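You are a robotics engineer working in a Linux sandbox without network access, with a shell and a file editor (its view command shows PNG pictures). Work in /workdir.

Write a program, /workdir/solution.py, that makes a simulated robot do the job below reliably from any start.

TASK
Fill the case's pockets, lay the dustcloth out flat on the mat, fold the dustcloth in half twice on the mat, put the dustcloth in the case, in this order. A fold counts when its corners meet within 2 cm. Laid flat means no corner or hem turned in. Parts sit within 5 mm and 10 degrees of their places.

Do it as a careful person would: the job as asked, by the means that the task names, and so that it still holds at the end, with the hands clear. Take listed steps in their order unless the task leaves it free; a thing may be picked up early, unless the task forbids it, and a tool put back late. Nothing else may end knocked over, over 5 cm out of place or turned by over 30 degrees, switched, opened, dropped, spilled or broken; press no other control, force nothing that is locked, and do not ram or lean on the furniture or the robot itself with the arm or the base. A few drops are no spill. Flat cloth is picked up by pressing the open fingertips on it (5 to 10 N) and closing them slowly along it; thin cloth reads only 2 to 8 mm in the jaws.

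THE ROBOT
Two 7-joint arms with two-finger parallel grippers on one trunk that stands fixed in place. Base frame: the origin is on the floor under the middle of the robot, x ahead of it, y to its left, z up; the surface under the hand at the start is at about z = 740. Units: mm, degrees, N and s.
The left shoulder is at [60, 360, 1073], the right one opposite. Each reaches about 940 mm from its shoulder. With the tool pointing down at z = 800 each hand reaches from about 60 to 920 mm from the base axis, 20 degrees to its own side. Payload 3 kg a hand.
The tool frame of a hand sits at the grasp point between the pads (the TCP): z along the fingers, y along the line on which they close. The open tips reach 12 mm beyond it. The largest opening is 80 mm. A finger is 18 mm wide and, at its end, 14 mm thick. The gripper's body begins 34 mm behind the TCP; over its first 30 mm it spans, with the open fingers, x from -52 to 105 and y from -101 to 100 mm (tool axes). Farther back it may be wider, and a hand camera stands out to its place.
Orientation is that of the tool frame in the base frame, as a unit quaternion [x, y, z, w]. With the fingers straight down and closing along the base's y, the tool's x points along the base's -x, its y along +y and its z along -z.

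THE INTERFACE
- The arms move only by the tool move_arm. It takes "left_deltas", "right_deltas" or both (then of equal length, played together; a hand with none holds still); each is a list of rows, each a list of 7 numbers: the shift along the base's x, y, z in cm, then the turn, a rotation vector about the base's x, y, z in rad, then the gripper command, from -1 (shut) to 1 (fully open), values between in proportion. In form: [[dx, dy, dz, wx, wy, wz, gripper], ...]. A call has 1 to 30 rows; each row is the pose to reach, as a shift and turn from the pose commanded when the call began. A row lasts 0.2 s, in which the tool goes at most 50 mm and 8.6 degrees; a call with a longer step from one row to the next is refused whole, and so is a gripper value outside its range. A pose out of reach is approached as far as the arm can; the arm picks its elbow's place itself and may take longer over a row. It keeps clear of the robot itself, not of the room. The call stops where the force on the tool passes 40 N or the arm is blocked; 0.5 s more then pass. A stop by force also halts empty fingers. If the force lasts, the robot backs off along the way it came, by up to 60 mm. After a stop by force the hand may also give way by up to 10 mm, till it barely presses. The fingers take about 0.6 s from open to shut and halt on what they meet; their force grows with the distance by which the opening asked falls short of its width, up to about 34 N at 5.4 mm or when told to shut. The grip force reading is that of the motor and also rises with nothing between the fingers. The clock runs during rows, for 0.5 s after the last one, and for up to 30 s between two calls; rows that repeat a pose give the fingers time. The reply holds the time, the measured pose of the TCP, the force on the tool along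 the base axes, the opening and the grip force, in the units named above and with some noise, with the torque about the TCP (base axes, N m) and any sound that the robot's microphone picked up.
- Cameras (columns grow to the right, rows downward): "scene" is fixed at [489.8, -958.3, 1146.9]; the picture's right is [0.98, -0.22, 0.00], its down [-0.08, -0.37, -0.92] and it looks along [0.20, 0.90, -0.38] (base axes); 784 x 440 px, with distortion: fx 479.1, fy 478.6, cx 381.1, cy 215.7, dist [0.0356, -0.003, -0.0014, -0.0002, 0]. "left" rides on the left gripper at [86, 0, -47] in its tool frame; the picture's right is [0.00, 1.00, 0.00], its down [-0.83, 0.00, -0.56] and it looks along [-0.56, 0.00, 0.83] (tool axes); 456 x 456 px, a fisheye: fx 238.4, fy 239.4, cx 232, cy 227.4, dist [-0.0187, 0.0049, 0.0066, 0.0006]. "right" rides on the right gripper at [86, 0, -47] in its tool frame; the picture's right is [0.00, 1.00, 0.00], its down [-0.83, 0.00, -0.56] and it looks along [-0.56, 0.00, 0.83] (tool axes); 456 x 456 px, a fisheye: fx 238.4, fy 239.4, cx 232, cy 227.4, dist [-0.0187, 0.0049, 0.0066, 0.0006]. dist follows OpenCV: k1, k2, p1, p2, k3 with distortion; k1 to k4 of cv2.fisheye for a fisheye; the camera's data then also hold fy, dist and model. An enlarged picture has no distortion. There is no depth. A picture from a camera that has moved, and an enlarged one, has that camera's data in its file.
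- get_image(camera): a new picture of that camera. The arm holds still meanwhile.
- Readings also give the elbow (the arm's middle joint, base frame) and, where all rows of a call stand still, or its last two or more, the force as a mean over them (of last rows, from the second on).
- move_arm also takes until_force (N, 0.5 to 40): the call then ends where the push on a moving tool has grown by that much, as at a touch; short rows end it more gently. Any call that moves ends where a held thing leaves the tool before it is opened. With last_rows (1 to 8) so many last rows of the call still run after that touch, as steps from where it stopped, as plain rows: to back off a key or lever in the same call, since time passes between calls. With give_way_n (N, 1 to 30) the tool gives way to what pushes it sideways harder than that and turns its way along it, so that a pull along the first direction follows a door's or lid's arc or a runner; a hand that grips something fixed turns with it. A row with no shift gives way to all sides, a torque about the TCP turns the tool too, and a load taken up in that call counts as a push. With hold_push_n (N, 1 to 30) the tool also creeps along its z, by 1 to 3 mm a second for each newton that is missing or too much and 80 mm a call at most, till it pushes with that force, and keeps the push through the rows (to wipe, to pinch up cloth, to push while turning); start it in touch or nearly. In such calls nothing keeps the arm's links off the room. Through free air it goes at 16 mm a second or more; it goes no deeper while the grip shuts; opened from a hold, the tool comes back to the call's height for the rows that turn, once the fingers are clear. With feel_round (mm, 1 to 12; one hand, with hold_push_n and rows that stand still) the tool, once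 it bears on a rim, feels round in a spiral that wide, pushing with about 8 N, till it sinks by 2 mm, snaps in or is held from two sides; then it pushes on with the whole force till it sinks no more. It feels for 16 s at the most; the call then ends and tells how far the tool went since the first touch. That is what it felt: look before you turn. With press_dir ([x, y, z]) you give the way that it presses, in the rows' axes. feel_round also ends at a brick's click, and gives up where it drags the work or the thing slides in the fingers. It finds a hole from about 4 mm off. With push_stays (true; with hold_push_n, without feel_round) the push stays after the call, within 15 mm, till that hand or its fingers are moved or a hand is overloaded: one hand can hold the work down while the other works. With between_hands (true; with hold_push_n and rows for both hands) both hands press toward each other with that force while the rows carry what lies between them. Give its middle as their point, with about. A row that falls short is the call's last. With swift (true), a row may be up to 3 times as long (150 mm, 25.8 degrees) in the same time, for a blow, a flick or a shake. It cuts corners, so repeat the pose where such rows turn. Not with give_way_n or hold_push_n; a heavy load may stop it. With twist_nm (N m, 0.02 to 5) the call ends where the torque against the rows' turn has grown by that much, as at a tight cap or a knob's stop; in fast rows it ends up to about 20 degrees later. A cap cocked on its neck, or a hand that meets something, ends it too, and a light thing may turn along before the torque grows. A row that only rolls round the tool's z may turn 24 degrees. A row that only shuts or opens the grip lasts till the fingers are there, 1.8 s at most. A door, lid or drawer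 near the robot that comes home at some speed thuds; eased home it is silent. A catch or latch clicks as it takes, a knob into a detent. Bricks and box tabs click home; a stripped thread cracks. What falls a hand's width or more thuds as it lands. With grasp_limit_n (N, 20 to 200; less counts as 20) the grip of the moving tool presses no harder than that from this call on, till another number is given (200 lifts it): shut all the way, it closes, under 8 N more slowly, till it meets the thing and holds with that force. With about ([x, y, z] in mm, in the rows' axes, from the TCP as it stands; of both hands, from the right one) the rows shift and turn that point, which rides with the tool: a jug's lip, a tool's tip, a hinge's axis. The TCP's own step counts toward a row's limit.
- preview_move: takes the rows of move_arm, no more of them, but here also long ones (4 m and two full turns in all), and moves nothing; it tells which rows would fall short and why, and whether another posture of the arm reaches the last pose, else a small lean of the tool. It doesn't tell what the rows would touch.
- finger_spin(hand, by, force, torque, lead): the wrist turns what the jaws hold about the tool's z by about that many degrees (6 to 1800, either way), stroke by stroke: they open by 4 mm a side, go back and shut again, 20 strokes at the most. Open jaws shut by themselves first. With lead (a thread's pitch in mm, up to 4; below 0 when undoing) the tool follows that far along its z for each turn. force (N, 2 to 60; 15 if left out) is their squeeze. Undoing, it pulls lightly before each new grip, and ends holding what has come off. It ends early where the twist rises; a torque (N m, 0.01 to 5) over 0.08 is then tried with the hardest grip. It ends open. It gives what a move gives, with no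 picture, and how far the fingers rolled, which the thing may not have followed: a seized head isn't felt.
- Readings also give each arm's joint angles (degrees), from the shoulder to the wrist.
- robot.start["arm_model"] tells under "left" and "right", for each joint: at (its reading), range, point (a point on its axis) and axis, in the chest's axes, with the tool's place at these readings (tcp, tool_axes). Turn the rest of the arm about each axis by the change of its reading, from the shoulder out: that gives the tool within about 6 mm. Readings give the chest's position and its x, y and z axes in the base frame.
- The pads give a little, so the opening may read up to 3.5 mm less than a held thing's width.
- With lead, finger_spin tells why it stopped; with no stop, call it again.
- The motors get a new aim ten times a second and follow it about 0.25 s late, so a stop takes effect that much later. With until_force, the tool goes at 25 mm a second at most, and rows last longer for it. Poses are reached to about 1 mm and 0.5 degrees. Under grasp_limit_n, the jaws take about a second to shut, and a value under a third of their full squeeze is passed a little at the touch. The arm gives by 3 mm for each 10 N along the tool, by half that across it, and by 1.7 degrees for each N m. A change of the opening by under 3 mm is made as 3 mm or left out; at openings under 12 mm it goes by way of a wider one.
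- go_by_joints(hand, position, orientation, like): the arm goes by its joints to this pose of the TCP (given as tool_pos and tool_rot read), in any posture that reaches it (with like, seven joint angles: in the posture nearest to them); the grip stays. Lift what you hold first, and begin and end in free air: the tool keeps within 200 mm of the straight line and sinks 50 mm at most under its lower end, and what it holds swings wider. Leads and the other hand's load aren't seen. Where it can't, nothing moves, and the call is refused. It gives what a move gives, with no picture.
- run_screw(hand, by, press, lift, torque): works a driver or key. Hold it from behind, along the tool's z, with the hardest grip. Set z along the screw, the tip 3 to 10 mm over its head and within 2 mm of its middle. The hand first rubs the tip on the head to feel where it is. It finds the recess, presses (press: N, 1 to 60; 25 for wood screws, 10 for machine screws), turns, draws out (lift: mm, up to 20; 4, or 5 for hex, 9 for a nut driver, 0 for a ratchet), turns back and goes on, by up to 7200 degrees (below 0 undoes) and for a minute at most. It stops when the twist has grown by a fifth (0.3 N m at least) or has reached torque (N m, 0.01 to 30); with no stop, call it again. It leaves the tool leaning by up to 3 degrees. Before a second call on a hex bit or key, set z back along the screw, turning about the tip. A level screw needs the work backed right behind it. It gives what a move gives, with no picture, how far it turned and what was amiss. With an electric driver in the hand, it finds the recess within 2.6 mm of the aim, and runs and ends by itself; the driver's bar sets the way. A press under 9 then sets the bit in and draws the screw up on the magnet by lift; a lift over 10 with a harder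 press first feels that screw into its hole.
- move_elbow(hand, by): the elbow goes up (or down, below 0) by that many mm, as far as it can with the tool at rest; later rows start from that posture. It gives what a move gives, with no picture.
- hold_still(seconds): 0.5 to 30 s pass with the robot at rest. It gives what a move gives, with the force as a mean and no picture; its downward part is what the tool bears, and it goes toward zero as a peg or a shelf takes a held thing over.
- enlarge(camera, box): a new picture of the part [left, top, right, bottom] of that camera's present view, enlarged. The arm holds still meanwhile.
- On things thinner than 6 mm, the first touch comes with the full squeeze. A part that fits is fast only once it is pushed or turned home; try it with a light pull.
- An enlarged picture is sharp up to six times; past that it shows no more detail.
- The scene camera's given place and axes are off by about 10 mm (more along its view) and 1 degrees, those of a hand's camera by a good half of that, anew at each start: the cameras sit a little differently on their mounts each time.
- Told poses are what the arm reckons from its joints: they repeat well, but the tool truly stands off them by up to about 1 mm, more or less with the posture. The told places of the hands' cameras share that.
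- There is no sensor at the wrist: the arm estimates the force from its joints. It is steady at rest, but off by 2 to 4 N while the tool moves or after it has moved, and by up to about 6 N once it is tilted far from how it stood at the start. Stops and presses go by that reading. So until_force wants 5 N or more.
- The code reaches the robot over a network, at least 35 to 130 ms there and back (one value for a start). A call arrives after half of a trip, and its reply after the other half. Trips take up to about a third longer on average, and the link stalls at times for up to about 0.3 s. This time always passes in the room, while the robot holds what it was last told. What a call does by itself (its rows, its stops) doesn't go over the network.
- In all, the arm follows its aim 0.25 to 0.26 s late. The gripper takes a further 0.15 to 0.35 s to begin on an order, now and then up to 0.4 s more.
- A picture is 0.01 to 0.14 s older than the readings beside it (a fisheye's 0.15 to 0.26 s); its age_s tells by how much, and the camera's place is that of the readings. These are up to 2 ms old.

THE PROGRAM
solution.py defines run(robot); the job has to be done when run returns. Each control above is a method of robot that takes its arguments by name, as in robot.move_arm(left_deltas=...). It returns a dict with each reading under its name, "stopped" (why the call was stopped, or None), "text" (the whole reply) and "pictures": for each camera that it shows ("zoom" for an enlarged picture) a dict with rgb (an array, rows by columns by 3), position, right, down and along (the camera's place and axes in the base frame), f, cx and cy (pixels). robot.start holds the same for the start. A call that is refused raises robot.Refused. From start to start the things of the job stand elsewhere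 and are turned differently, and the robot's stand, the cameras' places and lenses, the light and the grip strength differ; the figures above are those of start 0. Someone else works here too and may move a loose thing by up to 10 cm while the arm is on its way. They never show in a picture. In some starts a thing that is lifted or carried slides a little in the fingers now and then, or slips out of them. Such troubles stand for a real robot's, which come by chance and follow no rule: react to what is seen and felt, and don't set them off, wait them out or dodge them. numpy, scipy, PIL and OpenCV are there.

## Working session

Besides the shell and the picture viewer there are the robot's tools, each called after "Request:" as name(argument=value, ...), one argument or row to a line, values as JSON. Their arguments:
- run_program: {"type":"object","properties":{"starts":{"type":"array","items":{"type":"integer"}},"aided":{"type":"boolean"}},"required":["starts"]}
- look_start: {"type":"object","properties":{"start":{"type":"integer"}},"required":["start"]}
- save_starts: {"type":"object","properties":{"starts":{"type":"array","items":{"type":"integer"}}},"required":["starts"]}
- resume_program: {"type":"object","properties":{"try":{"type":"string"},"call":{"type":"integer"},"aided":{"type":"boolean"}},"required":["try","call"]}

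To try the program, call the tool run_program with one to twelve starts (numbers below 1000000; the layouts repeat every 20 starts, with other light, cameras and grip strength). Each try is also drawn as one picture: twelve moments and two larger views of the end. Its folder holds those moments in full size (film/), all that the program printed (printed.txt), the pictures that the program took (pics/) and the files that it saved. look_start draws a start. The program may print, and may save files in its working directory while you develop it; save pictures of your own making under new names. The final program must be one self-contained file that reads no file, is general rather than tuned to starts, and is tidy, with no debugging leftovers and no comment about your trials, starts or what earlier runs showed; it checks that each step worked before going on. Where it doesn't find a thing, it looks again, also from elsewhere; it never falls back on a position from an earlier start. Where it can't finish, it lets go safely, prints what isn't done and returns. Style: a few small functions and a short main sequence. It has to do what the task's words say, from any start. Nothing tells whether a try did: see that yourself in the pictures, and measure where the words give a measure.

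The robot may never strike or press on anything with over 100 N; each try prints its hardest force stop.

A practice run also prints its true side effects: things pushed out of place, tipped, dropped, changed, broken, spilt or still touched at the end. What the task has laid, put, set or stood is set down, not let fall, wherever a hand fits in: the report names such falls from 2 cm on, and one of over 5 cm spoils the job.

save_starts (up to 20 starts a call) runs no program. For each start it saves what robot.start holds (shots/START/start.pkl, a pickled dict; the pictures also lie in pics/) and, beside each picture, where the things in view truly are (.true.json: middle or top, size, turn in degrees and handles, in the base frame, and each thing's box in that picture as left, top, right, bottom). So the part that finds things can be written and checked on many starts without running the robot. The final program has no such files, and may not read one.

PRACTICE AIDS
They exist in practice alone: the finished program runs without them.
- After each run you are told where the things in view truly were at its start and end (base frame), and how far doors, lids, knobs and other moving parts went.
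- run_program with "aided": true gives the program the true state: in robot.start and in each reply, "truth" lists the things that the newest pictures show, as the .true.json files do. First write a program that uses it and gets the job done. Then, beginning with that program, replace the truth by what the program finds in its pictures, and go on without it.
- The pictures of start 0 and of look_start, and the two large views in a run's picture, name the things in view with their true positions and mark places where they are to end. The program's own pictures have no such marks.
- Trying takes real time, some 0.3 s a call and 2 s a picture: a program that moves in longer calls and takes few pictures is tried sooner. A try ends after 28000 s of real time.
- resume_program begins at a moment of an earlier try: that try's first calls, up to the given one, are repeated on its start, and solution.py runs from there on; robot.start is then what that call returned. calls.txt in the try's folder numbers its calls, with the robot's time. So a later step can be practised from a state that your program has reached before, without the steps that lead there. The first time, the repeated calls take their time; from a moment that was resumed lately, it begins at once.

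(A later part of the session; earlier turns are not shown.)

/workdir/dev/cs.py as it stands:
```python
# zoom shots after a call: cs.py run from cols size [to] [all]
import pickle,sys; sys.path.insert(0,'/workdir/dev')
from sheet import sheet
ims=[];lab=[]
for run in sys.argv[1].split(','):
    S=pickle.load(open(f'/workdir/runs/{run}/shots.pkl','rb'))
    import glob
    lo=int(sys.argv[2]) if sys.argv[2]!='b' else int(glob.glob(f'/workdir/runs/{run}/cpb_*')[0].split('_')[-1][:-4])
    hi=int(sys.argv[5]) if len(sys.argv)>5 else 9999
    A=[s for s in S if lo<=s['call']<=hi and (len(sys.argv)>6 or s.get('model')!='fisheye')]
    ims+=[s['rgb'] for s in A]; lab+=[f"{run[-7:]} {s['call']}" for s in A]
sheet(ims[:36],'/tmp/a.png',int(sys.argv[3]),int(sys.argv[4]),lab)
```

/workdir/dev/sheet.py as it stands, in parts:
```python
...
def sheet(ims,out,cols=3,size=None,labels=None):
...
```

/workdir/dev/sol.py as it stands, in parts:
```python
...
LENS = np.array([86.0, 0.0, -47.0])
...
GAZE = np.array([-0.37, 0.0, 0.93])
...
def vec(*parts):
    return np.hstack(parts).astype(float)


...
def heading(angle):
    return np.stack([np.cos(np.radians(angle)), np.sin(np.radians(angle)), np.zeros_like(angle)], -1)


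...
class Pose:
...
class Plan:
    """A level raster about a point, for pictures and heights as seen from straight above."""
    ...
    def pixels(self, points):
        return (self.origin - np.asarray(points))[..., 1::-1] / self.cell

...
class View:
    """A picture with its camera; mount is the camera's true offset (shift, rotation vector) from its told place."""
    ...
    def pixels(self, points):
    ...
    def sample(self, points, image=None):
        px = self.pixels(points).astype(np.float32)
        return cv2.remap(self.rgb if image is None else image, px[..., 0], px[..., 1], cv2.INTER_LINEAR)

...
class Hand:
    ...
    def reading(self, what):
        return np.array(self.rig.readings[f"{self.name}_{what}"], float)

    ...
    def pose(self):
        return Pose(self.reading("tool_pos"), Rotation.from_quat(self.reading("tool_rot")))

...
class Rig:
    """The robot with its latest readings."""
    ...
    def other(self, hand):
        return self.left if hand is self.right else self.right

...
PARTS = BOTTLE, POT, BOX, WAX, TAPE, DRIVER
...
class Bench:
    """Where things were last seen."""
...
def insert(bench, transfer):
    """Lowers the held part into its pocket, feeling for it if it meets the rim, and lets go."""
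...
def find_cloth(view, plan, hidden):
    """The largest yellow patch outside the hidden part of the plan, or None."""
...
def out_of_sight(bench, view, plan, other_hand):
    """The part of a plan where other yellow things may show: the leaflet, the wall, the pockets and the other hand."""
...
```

```bash
cd /workdir && for r in 098 102 105 106 107; do echo "== $r"; cat runs/${r}_start4/log.txt | cut -c1-220 | head -24; done
```

```text
== 098
restored /workdir/runs/092_start4/cpx_537.pkl 0.17320508075684507
[537 t931.9] VAR 1
[543 t944.8] bite 10.6 [23.1  3.3  1.9] ([[807, 69, 751], [802, 67, 756], [801, 69, 743], [802, 70, 743]], 0.24) [9, 13, 7, 1, 10, 13]
[546 t947.2] lifted [ 1.2 -1.8  5.7]
[548 t952.6] HANG 2.6 ([[788, 67, 808], [809, 46, 816], [769, 62, 812], [784, 62, 812]], 0.08) [8, 43, 31, 15, 20, 30]
   [text] 550 ['right handjoint 4 at its end (1 is at the shoulder); short by 9.0 mm and 4.0 degrees)']
real 48 cpu 2
== 102
restored /workdir/runs/092_start4/cpx_537.pkl 0.17320508075684507
[537 t931.9] VAR 2
[543 t945.2] bite 2.6 [23.5  5.1  1.9] ([[809, 69, 751], [801, 70, 755], [801, 69, 743], [803, 70, 743]], 0.23) [10, 12, 9, 2, 11, 12]
[546 t947.5] lifted [ 1.5 -4.7  2.8]
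[548 t952.2] HANG 2.3 ([[731, 74, 800], [737, 63, 816], [714, 63, 800], [725, 71, 804]], 0.1) [8, 28, 20, 14, 20, 19]
[551 t959.8] ([[594, -210, 798], [607, -201, 814], [605, -227, 799], [597, -216, 802]], 0.1) [8, 30, 22, 14, 20, 22]
[553 t967.8] ([[581, -361, 751], [591, -376, 751], [579, -368, 745], [582, -364, 746]], 0.21) [6, 16, 18, 5, 9, 16]
[557 t973.8] STOWED ([[580, -361, 750], [590, -375, 751], [579, -368, 745], [582, -364, 745]], 0.21) [6, 14, 17, 5, 9, 15]
real 90 cpu 1
== 105
restored /workdir/runs/092_start4/cpx_537.pkl 0.17320508075684507
[537 t931.9] VAR 0
[543 t944.9] bite 9.9 [23.2  3.3  1.8] ([[807, 69, 751], [802, 68, 756], [801, 68, 743], [802, 70, 743]], 0.24) [9, 13, 7, 2, 10, 13]
[546 t947.2] lifted [ 1.4 -3.6  4.3]
[548 t951.8] HANG 2.6 ([[720, 77, 801], [730, 76, 818], [701, 66, 805], [714, 73, 806]], 0.09) [9, 33, 20, 15, 22, 20]
[551 t959.4] ([[601, -222, 800], [602, -214, 816], [615, -236, 803], [606, -226, 804]], 0.09) [8, 29, 18, 13, 20, 17]
[553 t967.4] ([[578, -370, 764], [578, -385, 759], [582, -372, 745], [582, -369, 746]], 0.24) [18, 20, 16, 3, 20, 21]
[557 t973.5] STOWED ([[578, -369, 764], [578, -384, 759], [583, -371, 745], [582, -368, 746]], 0.26) [18, 20, 16, 3, 20, 21]
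real 78 cpu 2
== 106
restored /workdir/runs/092_start4/cpx_537.pkl 0.17320508075684507
[537 t931.9] VAR 1
[543 t945.0] bite 3.6 [22.3  4.4  1.9] ([[807, 70, 751], [799, 70, 755], [801, 68, 743], [803, 70, 743]], 0.23) [9, 12, 9, 3, 10, 13]
[546 t947.2] lifted [ 2.9 -5.7  3.7]
[548 t951.9] HANG 2.6 ([[732, 86, 804], [743, 72, 820], [713, 80, 806], [726, 82, 807]], 0.1) [8, 34, 24, 13, 20, 24]
[551 t959.6] ([[592, -206, 802], [609, -192, 818], [597, -226, 804], [596, -212, 805]], 0.11) [8, 39, 27, 14, 21, 27]
[553 t967.5] ([[578, -368, 751], [596, -379, 755], [580, -373, 745], [583, -368, 747]], 0.17) [6, 20, 21, 6, 8, 19]
[557 t973.7] STOWED ([[578, -367, 751], [595, -377, 755], [580, -373, 745], [583, -368, 747]], 0.18) [6, 18, 20, 6, 9, 17]
real 89 cpu 2
== 107
restored /workdir/runs/092_start4/cpx_537.pkl 0.17320508075684507
[537 t931.9] VAR 2
[543 t944.9] bite 10.6 [23.   3.2  2.1] ([[808, 69, 751], [803, 67, 756], [801, 68, 743], [802, 70, 743]], 0.24) [10, 13, 7, 2, 11, 13]
[546 t947.2] lifted [ 1.  -3.3  4. ]
[548 t952.0] HANG 3.0 ([[738, 93, 805], [739, 92, 828], [709, 78, 807], [729, 86, 805]], 0.1) [11, 39, 23, 22, 33, 26]
[551 t959.7] ([[577, -198, 806], [582, -192, 829], [598, -231, 806], [582, -207, 807]], 0.1) [10, 48, 24, 29, 39, 27]
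[553 t967.6] ([[578, -371, 762], [578, -399, 769], [595, -370, 745], [579, -370, 750]], 0.17) [12, 41, 29, 17, 24, 35]
[557 t973.6] STOWED ([[578, -371, 762], [578, -399, 770], [595, -370, 745], [579, -370, 750]], 0.18) [12, 42, 29, 17, 24, 35]
real 85 cpu 2
```

```bash
cd /workdir; sed -n 1,60p dev/src/20_things.py; ls dev; cat dev/sheet.py
```

```text
# ---------------------------------------------------------------- the things and how they look

TABLE_Z = 740.0
MAT_SIZE, MAT_THICKNESS = (360, 420), 2.0
CASE_SIZE, POCKET_DEPTH = (350, 250, 46), 14.0
BAY_MIDDLE, BAY_SIZE = vec(-74, 0, 4), (192, 240)


def tinted(middle, spread, least_saturation):
    """A test for a hue; a strictness above 1 asks for more saturation."""
    return lambda hue, saturation, value, strictness=1: (
        (np.abs(wrap(hue - middle)) < spread) & (saturation > least_saturation * strictness))


def white(hue, saturation, value, strictness=1):
    return (saturation < 0.22) & (value > 0.5 + 0.8 * strictness)


table_green = tinted(130, 45, 0.11)
case_blue = tinted(212, 25, 0.2)
pocket_yellow = tinted(44, 24, 0.3)
STRICTNESS = 1, 1.35, 1.8


@dataclass(eq=False)
class Part:
    """A part as it stands in its pocket, from the middle of its foot: shape has the colour, rest has not."""
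    name: str
    colour: object
    shape: np.ndarray
    grip_height: float
    pocket_at: tuple
    pocket: np.ndarray
    rest: np.ndarray = None

    @property
    def body(self):
        return self.shape if self.rest is None else np.vstack([self.shape, self.rest])

    @property
    def is_round(self):
        return len(self.pocket) > 8


BOTTLE = Part("thread lock bottle", tinted(0, 13, 0.3), rings((13, 0), (13, 48)), 46,
              (143, 12), rings((14.5, 0)), rings((6, 58), (2, 80)))
POT = Part("grease pot", white, rings((23, 32), (23, 41), (22, 42)), 33, (137, 85), rings((24.5, 0)), rings((21.5, 0)))
DRIVER = Part("short screwdriver", tinted(133, 25, 0.27),
              turn(30).apply(rings((11, 35), (16.5, 43), (16.5, 82), (11, 90), sides=6)), 76,
              (140.5, -70), rings((4, 0)), rings((1, 0), (2.7, 5)))
WAX = Part("wax stick", tinted(21, 11, 0.35), rings((10.5, 0), (10.5, 61), (9.5, 62)), 50, (62, 6), rings((12, 0)))
BOX = Part("bit box", tinted(49, 16, 0.28), np.vstack([block(34, 67, 26), block(31, 70, 26), block(31, 67, 28)]), 25,
           (62, -71.5), block(37, 73, 0))
TAPE = Part("tape roll", tinted(220, 18, 0.24), rings((27, 0), (27, 25)), 23, (62, 78.5), rings((28.5, 0)))
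PARTS = BOTTLE, POT, BOX, WAX, TAPE, DRIVER
COMPASS = heading(np.arange(0, 360, 10))


def blobs(mask, least=20):
    outlines, _ = cv2.findContours(cv2.morphologyEx(mask.astype(np.uint8), cv2.MORPH_OPEN, disc(1)),
__pycache__
build.py
cam.py
cl.sh
cs.py
debug.py
last.sh
layouts.py
lib.py
multi.py
plan.py
sheet.py
simparts.py
simparts2.py
sol.py
src
x1.py
x2.py
x3.py
x4.py
x5.py
xp.py
import sys,pickle,numpy as np,cv2
def sheet(ims,out,cols=3,size=None,labels=None):
    if size: ims=[cv2.resize(i,(int(i.shape[1]*size/i.shape[0]),size),interpolation=cv2.INTER_AREA) for i in ims]
    if size: ims=[i[:,max(0,(i.shape[1]-size)//2):][:,:size] for i in ims]
    h=max(i.shape[0] for i in ims); w=max(i.shape[1] for i in ims)
    rows=(len(ims)+cols-1)//cols
    W=np.zeros((rows*h,cols*w,3),np.uint8)
    for k,i in enumerate(ims):
        if i.ndim==2: i=np.dstack([i]*3)
        i=np.ascontiguousarray(i).astype(np.uint8)
        if labels: cv2.putText(i,str(labels[k]),(3,14),cv2.FONT_HERSHEY_SIMPLEX,0.5,(255,0,255),1,cv2.LINE_AA)
        W[k//cols*h:k//cols*h+i.shape[0],k%cols*w:k%cols*w+i.shape[1]]=i
    cv2.imwrite(out,W[...,::-1])
if __name__=='__main__':
    S=pickle.load(open(sys.argv[1],'rb'))
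    idx=eval(sys.argv[2]) if len(sys.argv)>2 and sys.argv[2]!='all' else range(len(S))
    sheet([S[i]['rgb'] for i in idx],'/tmp/a.png',int(sys.argv[3]) if len(sys.argv)>3 else 3,int(sys.argv[4]) if len(sys.argv)>4 else None,[f"{i} {S[i].get('tag','')}" for i in idx])
```

```bash
cd /workdir && cat > dev/cv.py <<'EOF'
# offline cloth perception: cv.py run[,run] calls|all cols size
import pickle,sys,glob; sys.path.insert(0,'/workdir/dev')
import sol; from sol import *
from sheet import sheet
sol.say=lambda *a: None
class FakeRobot: pass
def load(run, calls=None, held=False):
    S=pickle.load(open(f'/workdir/runs/{run}/shots.pkl','rb'))
    cps=sorted(glob.glob(f'/workdir/runs/{run}/cpb_*')) or sorted(glob.glob(f'/workdir/runs/{run}/cp*pkl')) or [open(f'/workdir/runs/{run}/log.txt').readline().split()[1]]
    cp=pickle.load(open(cps[0],'rb')); lo=cp['call'] if 'cpb' in cps[0] else 0
    for s in S:
        if s['call']<=lo or s.get('model')=='fisheye' or s['cam']=='scene' or (calls and s['call'] not in calls): continue
        rb=FakeRobot(); rb.start=dict(s['read']); rb.start['chest position']=[0,0,1073]
        bench=Bench(Rig(rb)); P=lambda a: Pose(a[0],Rotation.from_quat(a[1]))
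        bench.mat,bench.case=P(cp['mat']),P(cp['case']); bench.parts={p:P(cp['parts'][p.name]) for p in PARTS if p.name in cp['parts']}
        bench.edge_x,bench.wall_y=cp['table']
        hand=getattr(bench.rig,s['cam']); other=bench.rig.other(hand)
        if other.reading('width')<6 and other.pose.at[2]<850 and not held: continue
        view=View(s,s['mount'],cp['hands'][s['cam']][1])
        spot=vec(hand.pose(LENS+380*GAZE)[:2],743); plan=Plan(spot,290,380,1.0)
        cloth=find_cloth(view,plan,out_of_sight(bench,view,plan,other))
        t=[t for t in s['truth'] or [] if t['name']=='dustcloth']
        if cloth: yield s,bench,cloth,(np.array(t[0]['own_corners'],float) if t else None)
def draw(cloth,corners=None,extra=(),half=250):
    plan=Plan(vec(cloth.middle[:2],743),half*0.8,half,1.0); im=np.ascontiguousarray(cloth.view.sample(plan.points))
    I=lambda p: tuple(int(round(v)) for v in plan.pixels(vec(p[:2],743)))
    for p in cloth.outline[::2]: cv2.circle(im,I(p),0,(255,0,0),1)
    for t in cloth.tips: cv2.circle(im,I(t.at),4,(0,0,255),1); cv2.line(im,I(t.at),I(t.at+18*heading(t.way)),(0,0,255),1)
    if corners is not None:
        for c in corners: cv2.drawMarker(im,I(c),(0,160,0),cv2.MARKER_TILTED_CROSS,9,1)
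    for pts,col in extra:
        for p in pts: cv2.circle(im,I(p),1,col,-1)
    return im
def show(ims,labs,cols,out='/tmp/a.png'): sheet(ims,out,cols,None,labs)
if __name__=='__main__':
    ims=[];labs=[]
    for run in sys.argv[1].split(','):
        for s,bench,cloth,c in load(run,None if sys.argv[2]=='all' else eval(sys.argv[2])):
            ims.append(draw(cloth,c)); labs.append(f"{run[-7:]} {s['call']}")
    show(ims[:20],labs,int(sys.argv[3]))
EOF
python3 dev/cv.py 110_start1,110_start5,110_start2,110_start0 "[342,373,429,634,675,701,319,384,565,338,355,372,462,708,499,377]" 4
```

```text
(no output)
```

View /tmp/a.png

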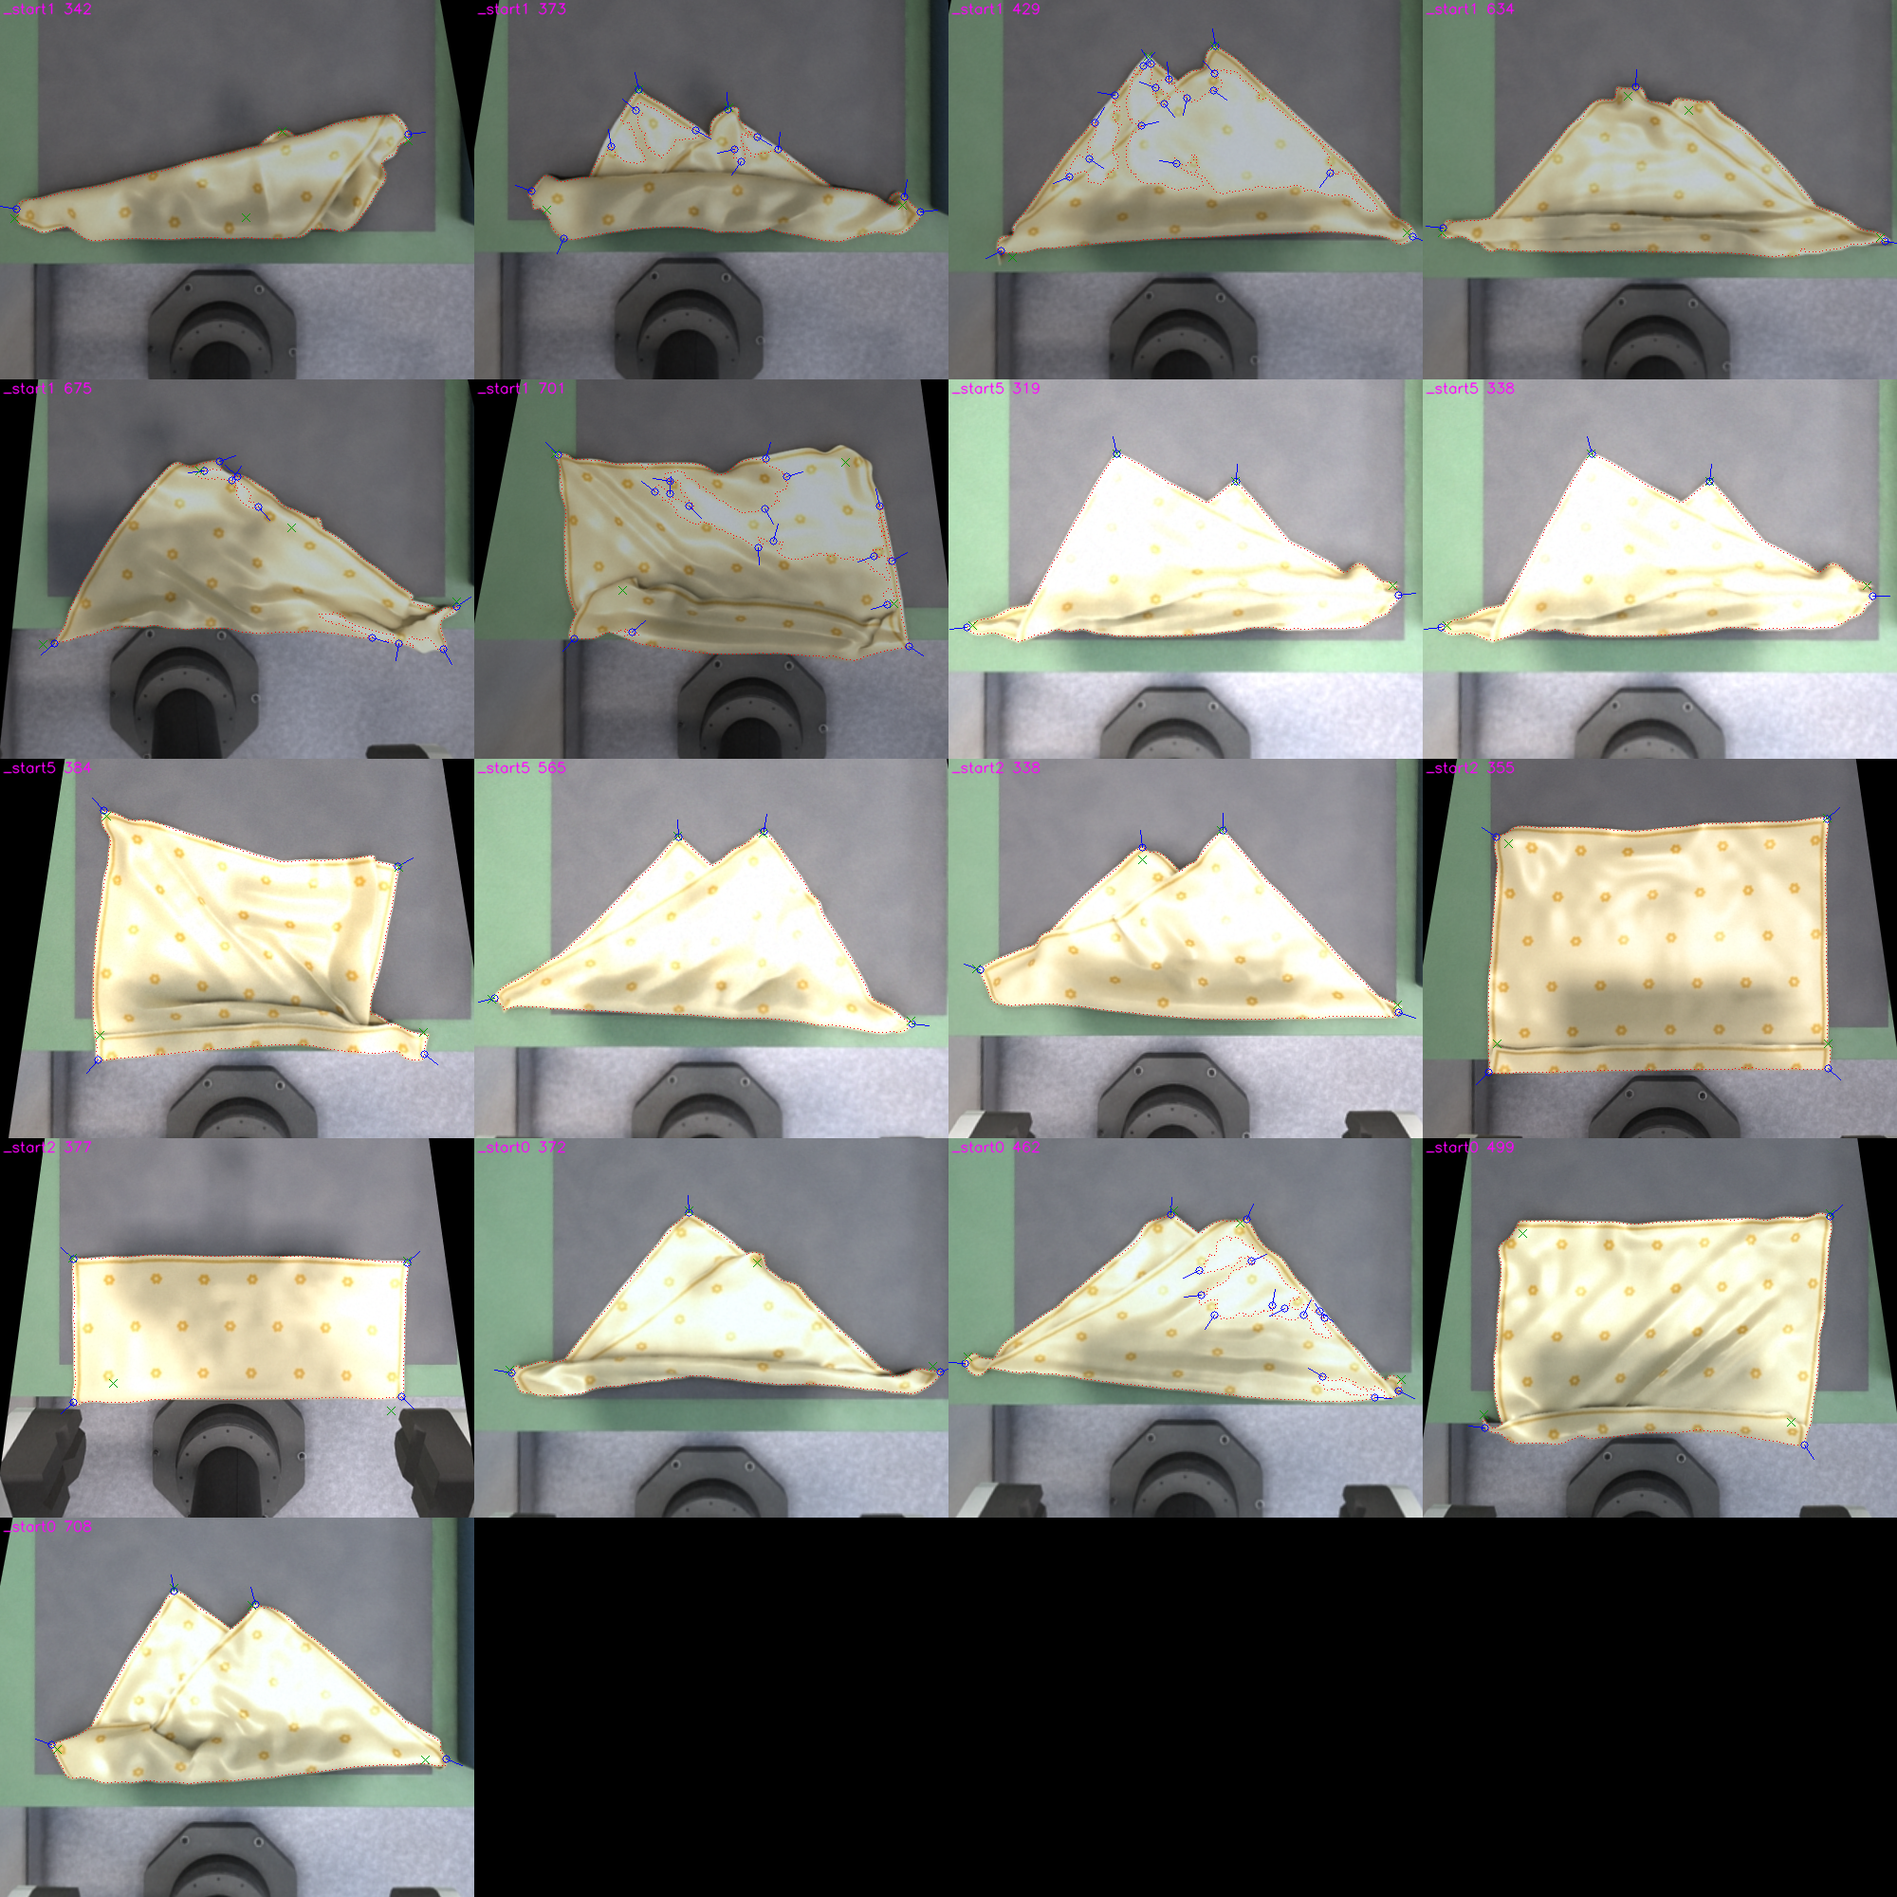

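```bash
cd /workdir && tail -45 runs/036_start4/solution.py | cut -c1-200; cat runs/036_start4/log.txt | cut -c1-200; python3 dev/cs.py 035_start4,036_start4 0 5 380
```

```text
    f1=h.reading('contact_force')[2]; z=h.pose.at[2]; t=rig.readings['time']-t0; w0=h.reading('width')
    try: h.go(h.pose.at+14*UP,speed=5)
    except Mishap: pass
    wd=h.reading('width')
    say('pinch',h.name,p[:2],vec(a),'open',opening,'rows',rows,'push',push,'twist',twist,'f',f0,f1,'z',z-w[2],'dt',t,'WIDTH',w0,wd)
    if pic: h.look()
    if undo and wd>0.6:
        h.go(vec(h.pose.at[:2],z+1),speed=5); unpinch(rig,[h],opening+4); h.go(h.pose.at+10*UP,speed=5)
    return wd>0.6
def hem(h, corner, along, inward, facing=None, side=7, inset=7, lean=None):
    for op,push in ((44,9),(52,10),(60,10)):
        p=vec(corner[:2],742)+heading(float(along))*(op/2+side)+heading(float(inward))*inset
        f=inward+180 if facing is None else facing
        a=lean0(h,p,f) if lean is None else (f,lean,0)
        p=p+heading(float(f))*9*np.sign(a[1])*(abs(a[1])>5)*0.5
        h.rig.move({h:[h.toward(vec(p[:2],max(790,h.pose.at[2])),a,op)]})
        if tpinch(h,p,a,op,op//4,push,undo=False): return True
    raise Trouble('no pinch')
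def spread(rig, most=60, force=5):
    L,R=rig.hands; d=unit(L.pose.at-R.pose.at)
    rig.move({h:[h.toward(h.pose.at+h.side*d*most)] for h in rig.hands},speed=2,until_force=force)
    rig.rest(0.5); say('spread',norm(L.pose.at-R.pose.at),L.reading('contact_force'),R.reading('contact_force'))
    return norm(L.pose.at-R.pose.at)
VERBOSE=100
def run(robot):
    bench=restore(robot); rig=bench.rig; L,R=rig.hands
    both_up(rig); c=tcloth()[0]
    hem(L,c[0],0,-90,lean=0,inset=10,side=9); hem(R,c[1],0,90,lean=6,inset=10,side=9)
    Y={L:-35+160,R:-35-160}; A={h:(90*h.side,0,0) for h in rig.hands}
    rig.move({h:[h.toward(vec(680,Y[h],900),A[h]),h.toward(vec(770,Y[h],1060),A[h])] for h in rig.hands},speed=20)
    s=spread(rig); Y={h:-35+h.side*(s/2-2) for h in rig.hands}
    rig.rest(1.0); side((290,70,550,330)); say(tc())
    rig.move({h:[h.waypoint(vec(770,Y[h],1015),A[h]),h.waypoint(vec(535,Y[h],790),A[h]),h.waypoint(vec(485,Y[h],755),A[h])] for h in rig.hands},speed=20)
    side((200,110,460,370)); say(tc())
    checkpoint(bench,'cpx')
    rig.move({h:[h.toward(opening=50)]*3+[h.toward(h.pose.at+[-20,0,30],opening=50)] for h in rig.hands},speed=10)
    side((200,110,460,370)); top(rig); both_up(rig); c=tcloth()[0]
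    far={L:c[3],R:c[2]}
    for h in rig.hands: say(touch(h,far[h]+[-25,-40*h.side,0],(0,22,0),0))
    goal={h:vec(885,-35+180*h.side,0) for h in rig.hands}
    rig.move({h:[h.toward(h.pose.at+(goal[h]-far[h])*[1,1,0])] for h in rig.hands},speed=8,hold_push_n=4,press_dir=[0,0,-1])
    top(rig)
    checkpoint(bench,'cpx')

run = _wrap(run)
restored /workdir/runs/035_start4/cpx_434.pkl 0.28284271247463555
[440 t731.0] pinch left [601. 138.] [90.  0.  0.] open 44 rows 11 push 9 twist 0 f 6.5 8.7 z 0.8 dt 10.6 WIDTH 2.0 2.0
   [stop] 444 stopped in row 10 (right hand): the held thing left the tool; the commanded pose is now the measured [0.5, 0.1, -0.1] [-0.5, -0.7, 0.6]
[446 t753.6] pinch right [ 586.  -199.5] [270.   6.   0.] open 44 rows 11 push 9 twist 0 f 6.5 8.7 z 0.9 dt 17.6 WIDTH 2.0 2.0
[449 t761.5] spread 344.6 [ 0.  -2.8  0.2] [ 2.4  1.1 -0.9]
[451 t763.0] ([[764, 146, 1034], [766, -211, 1032], [771, -208, 797], [774, 141, 800]], 0.06)
[453 t768.6] ([[479, 145, 728], [481, -210, 727], [736, -210, 748], [735, 141, 749]], 0.89)
[454 t769.7] CHECKPOINT cpx 454
[460 t778.2] ([[520, 142, 655], [524, -204, 653], [733, -211, 748], [735, 141, 749]], 0.75)
[463 t788.2] 0.7
[465 t794.6] 0.9
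[470 t805.7] ([[568, 128, 745], [585, -222, 746], [877, -210, 748], [861, 140, 749]], 1.0)
[471 t806.9] CHECKPOINT cpx 471
real 132 cpu 2
```

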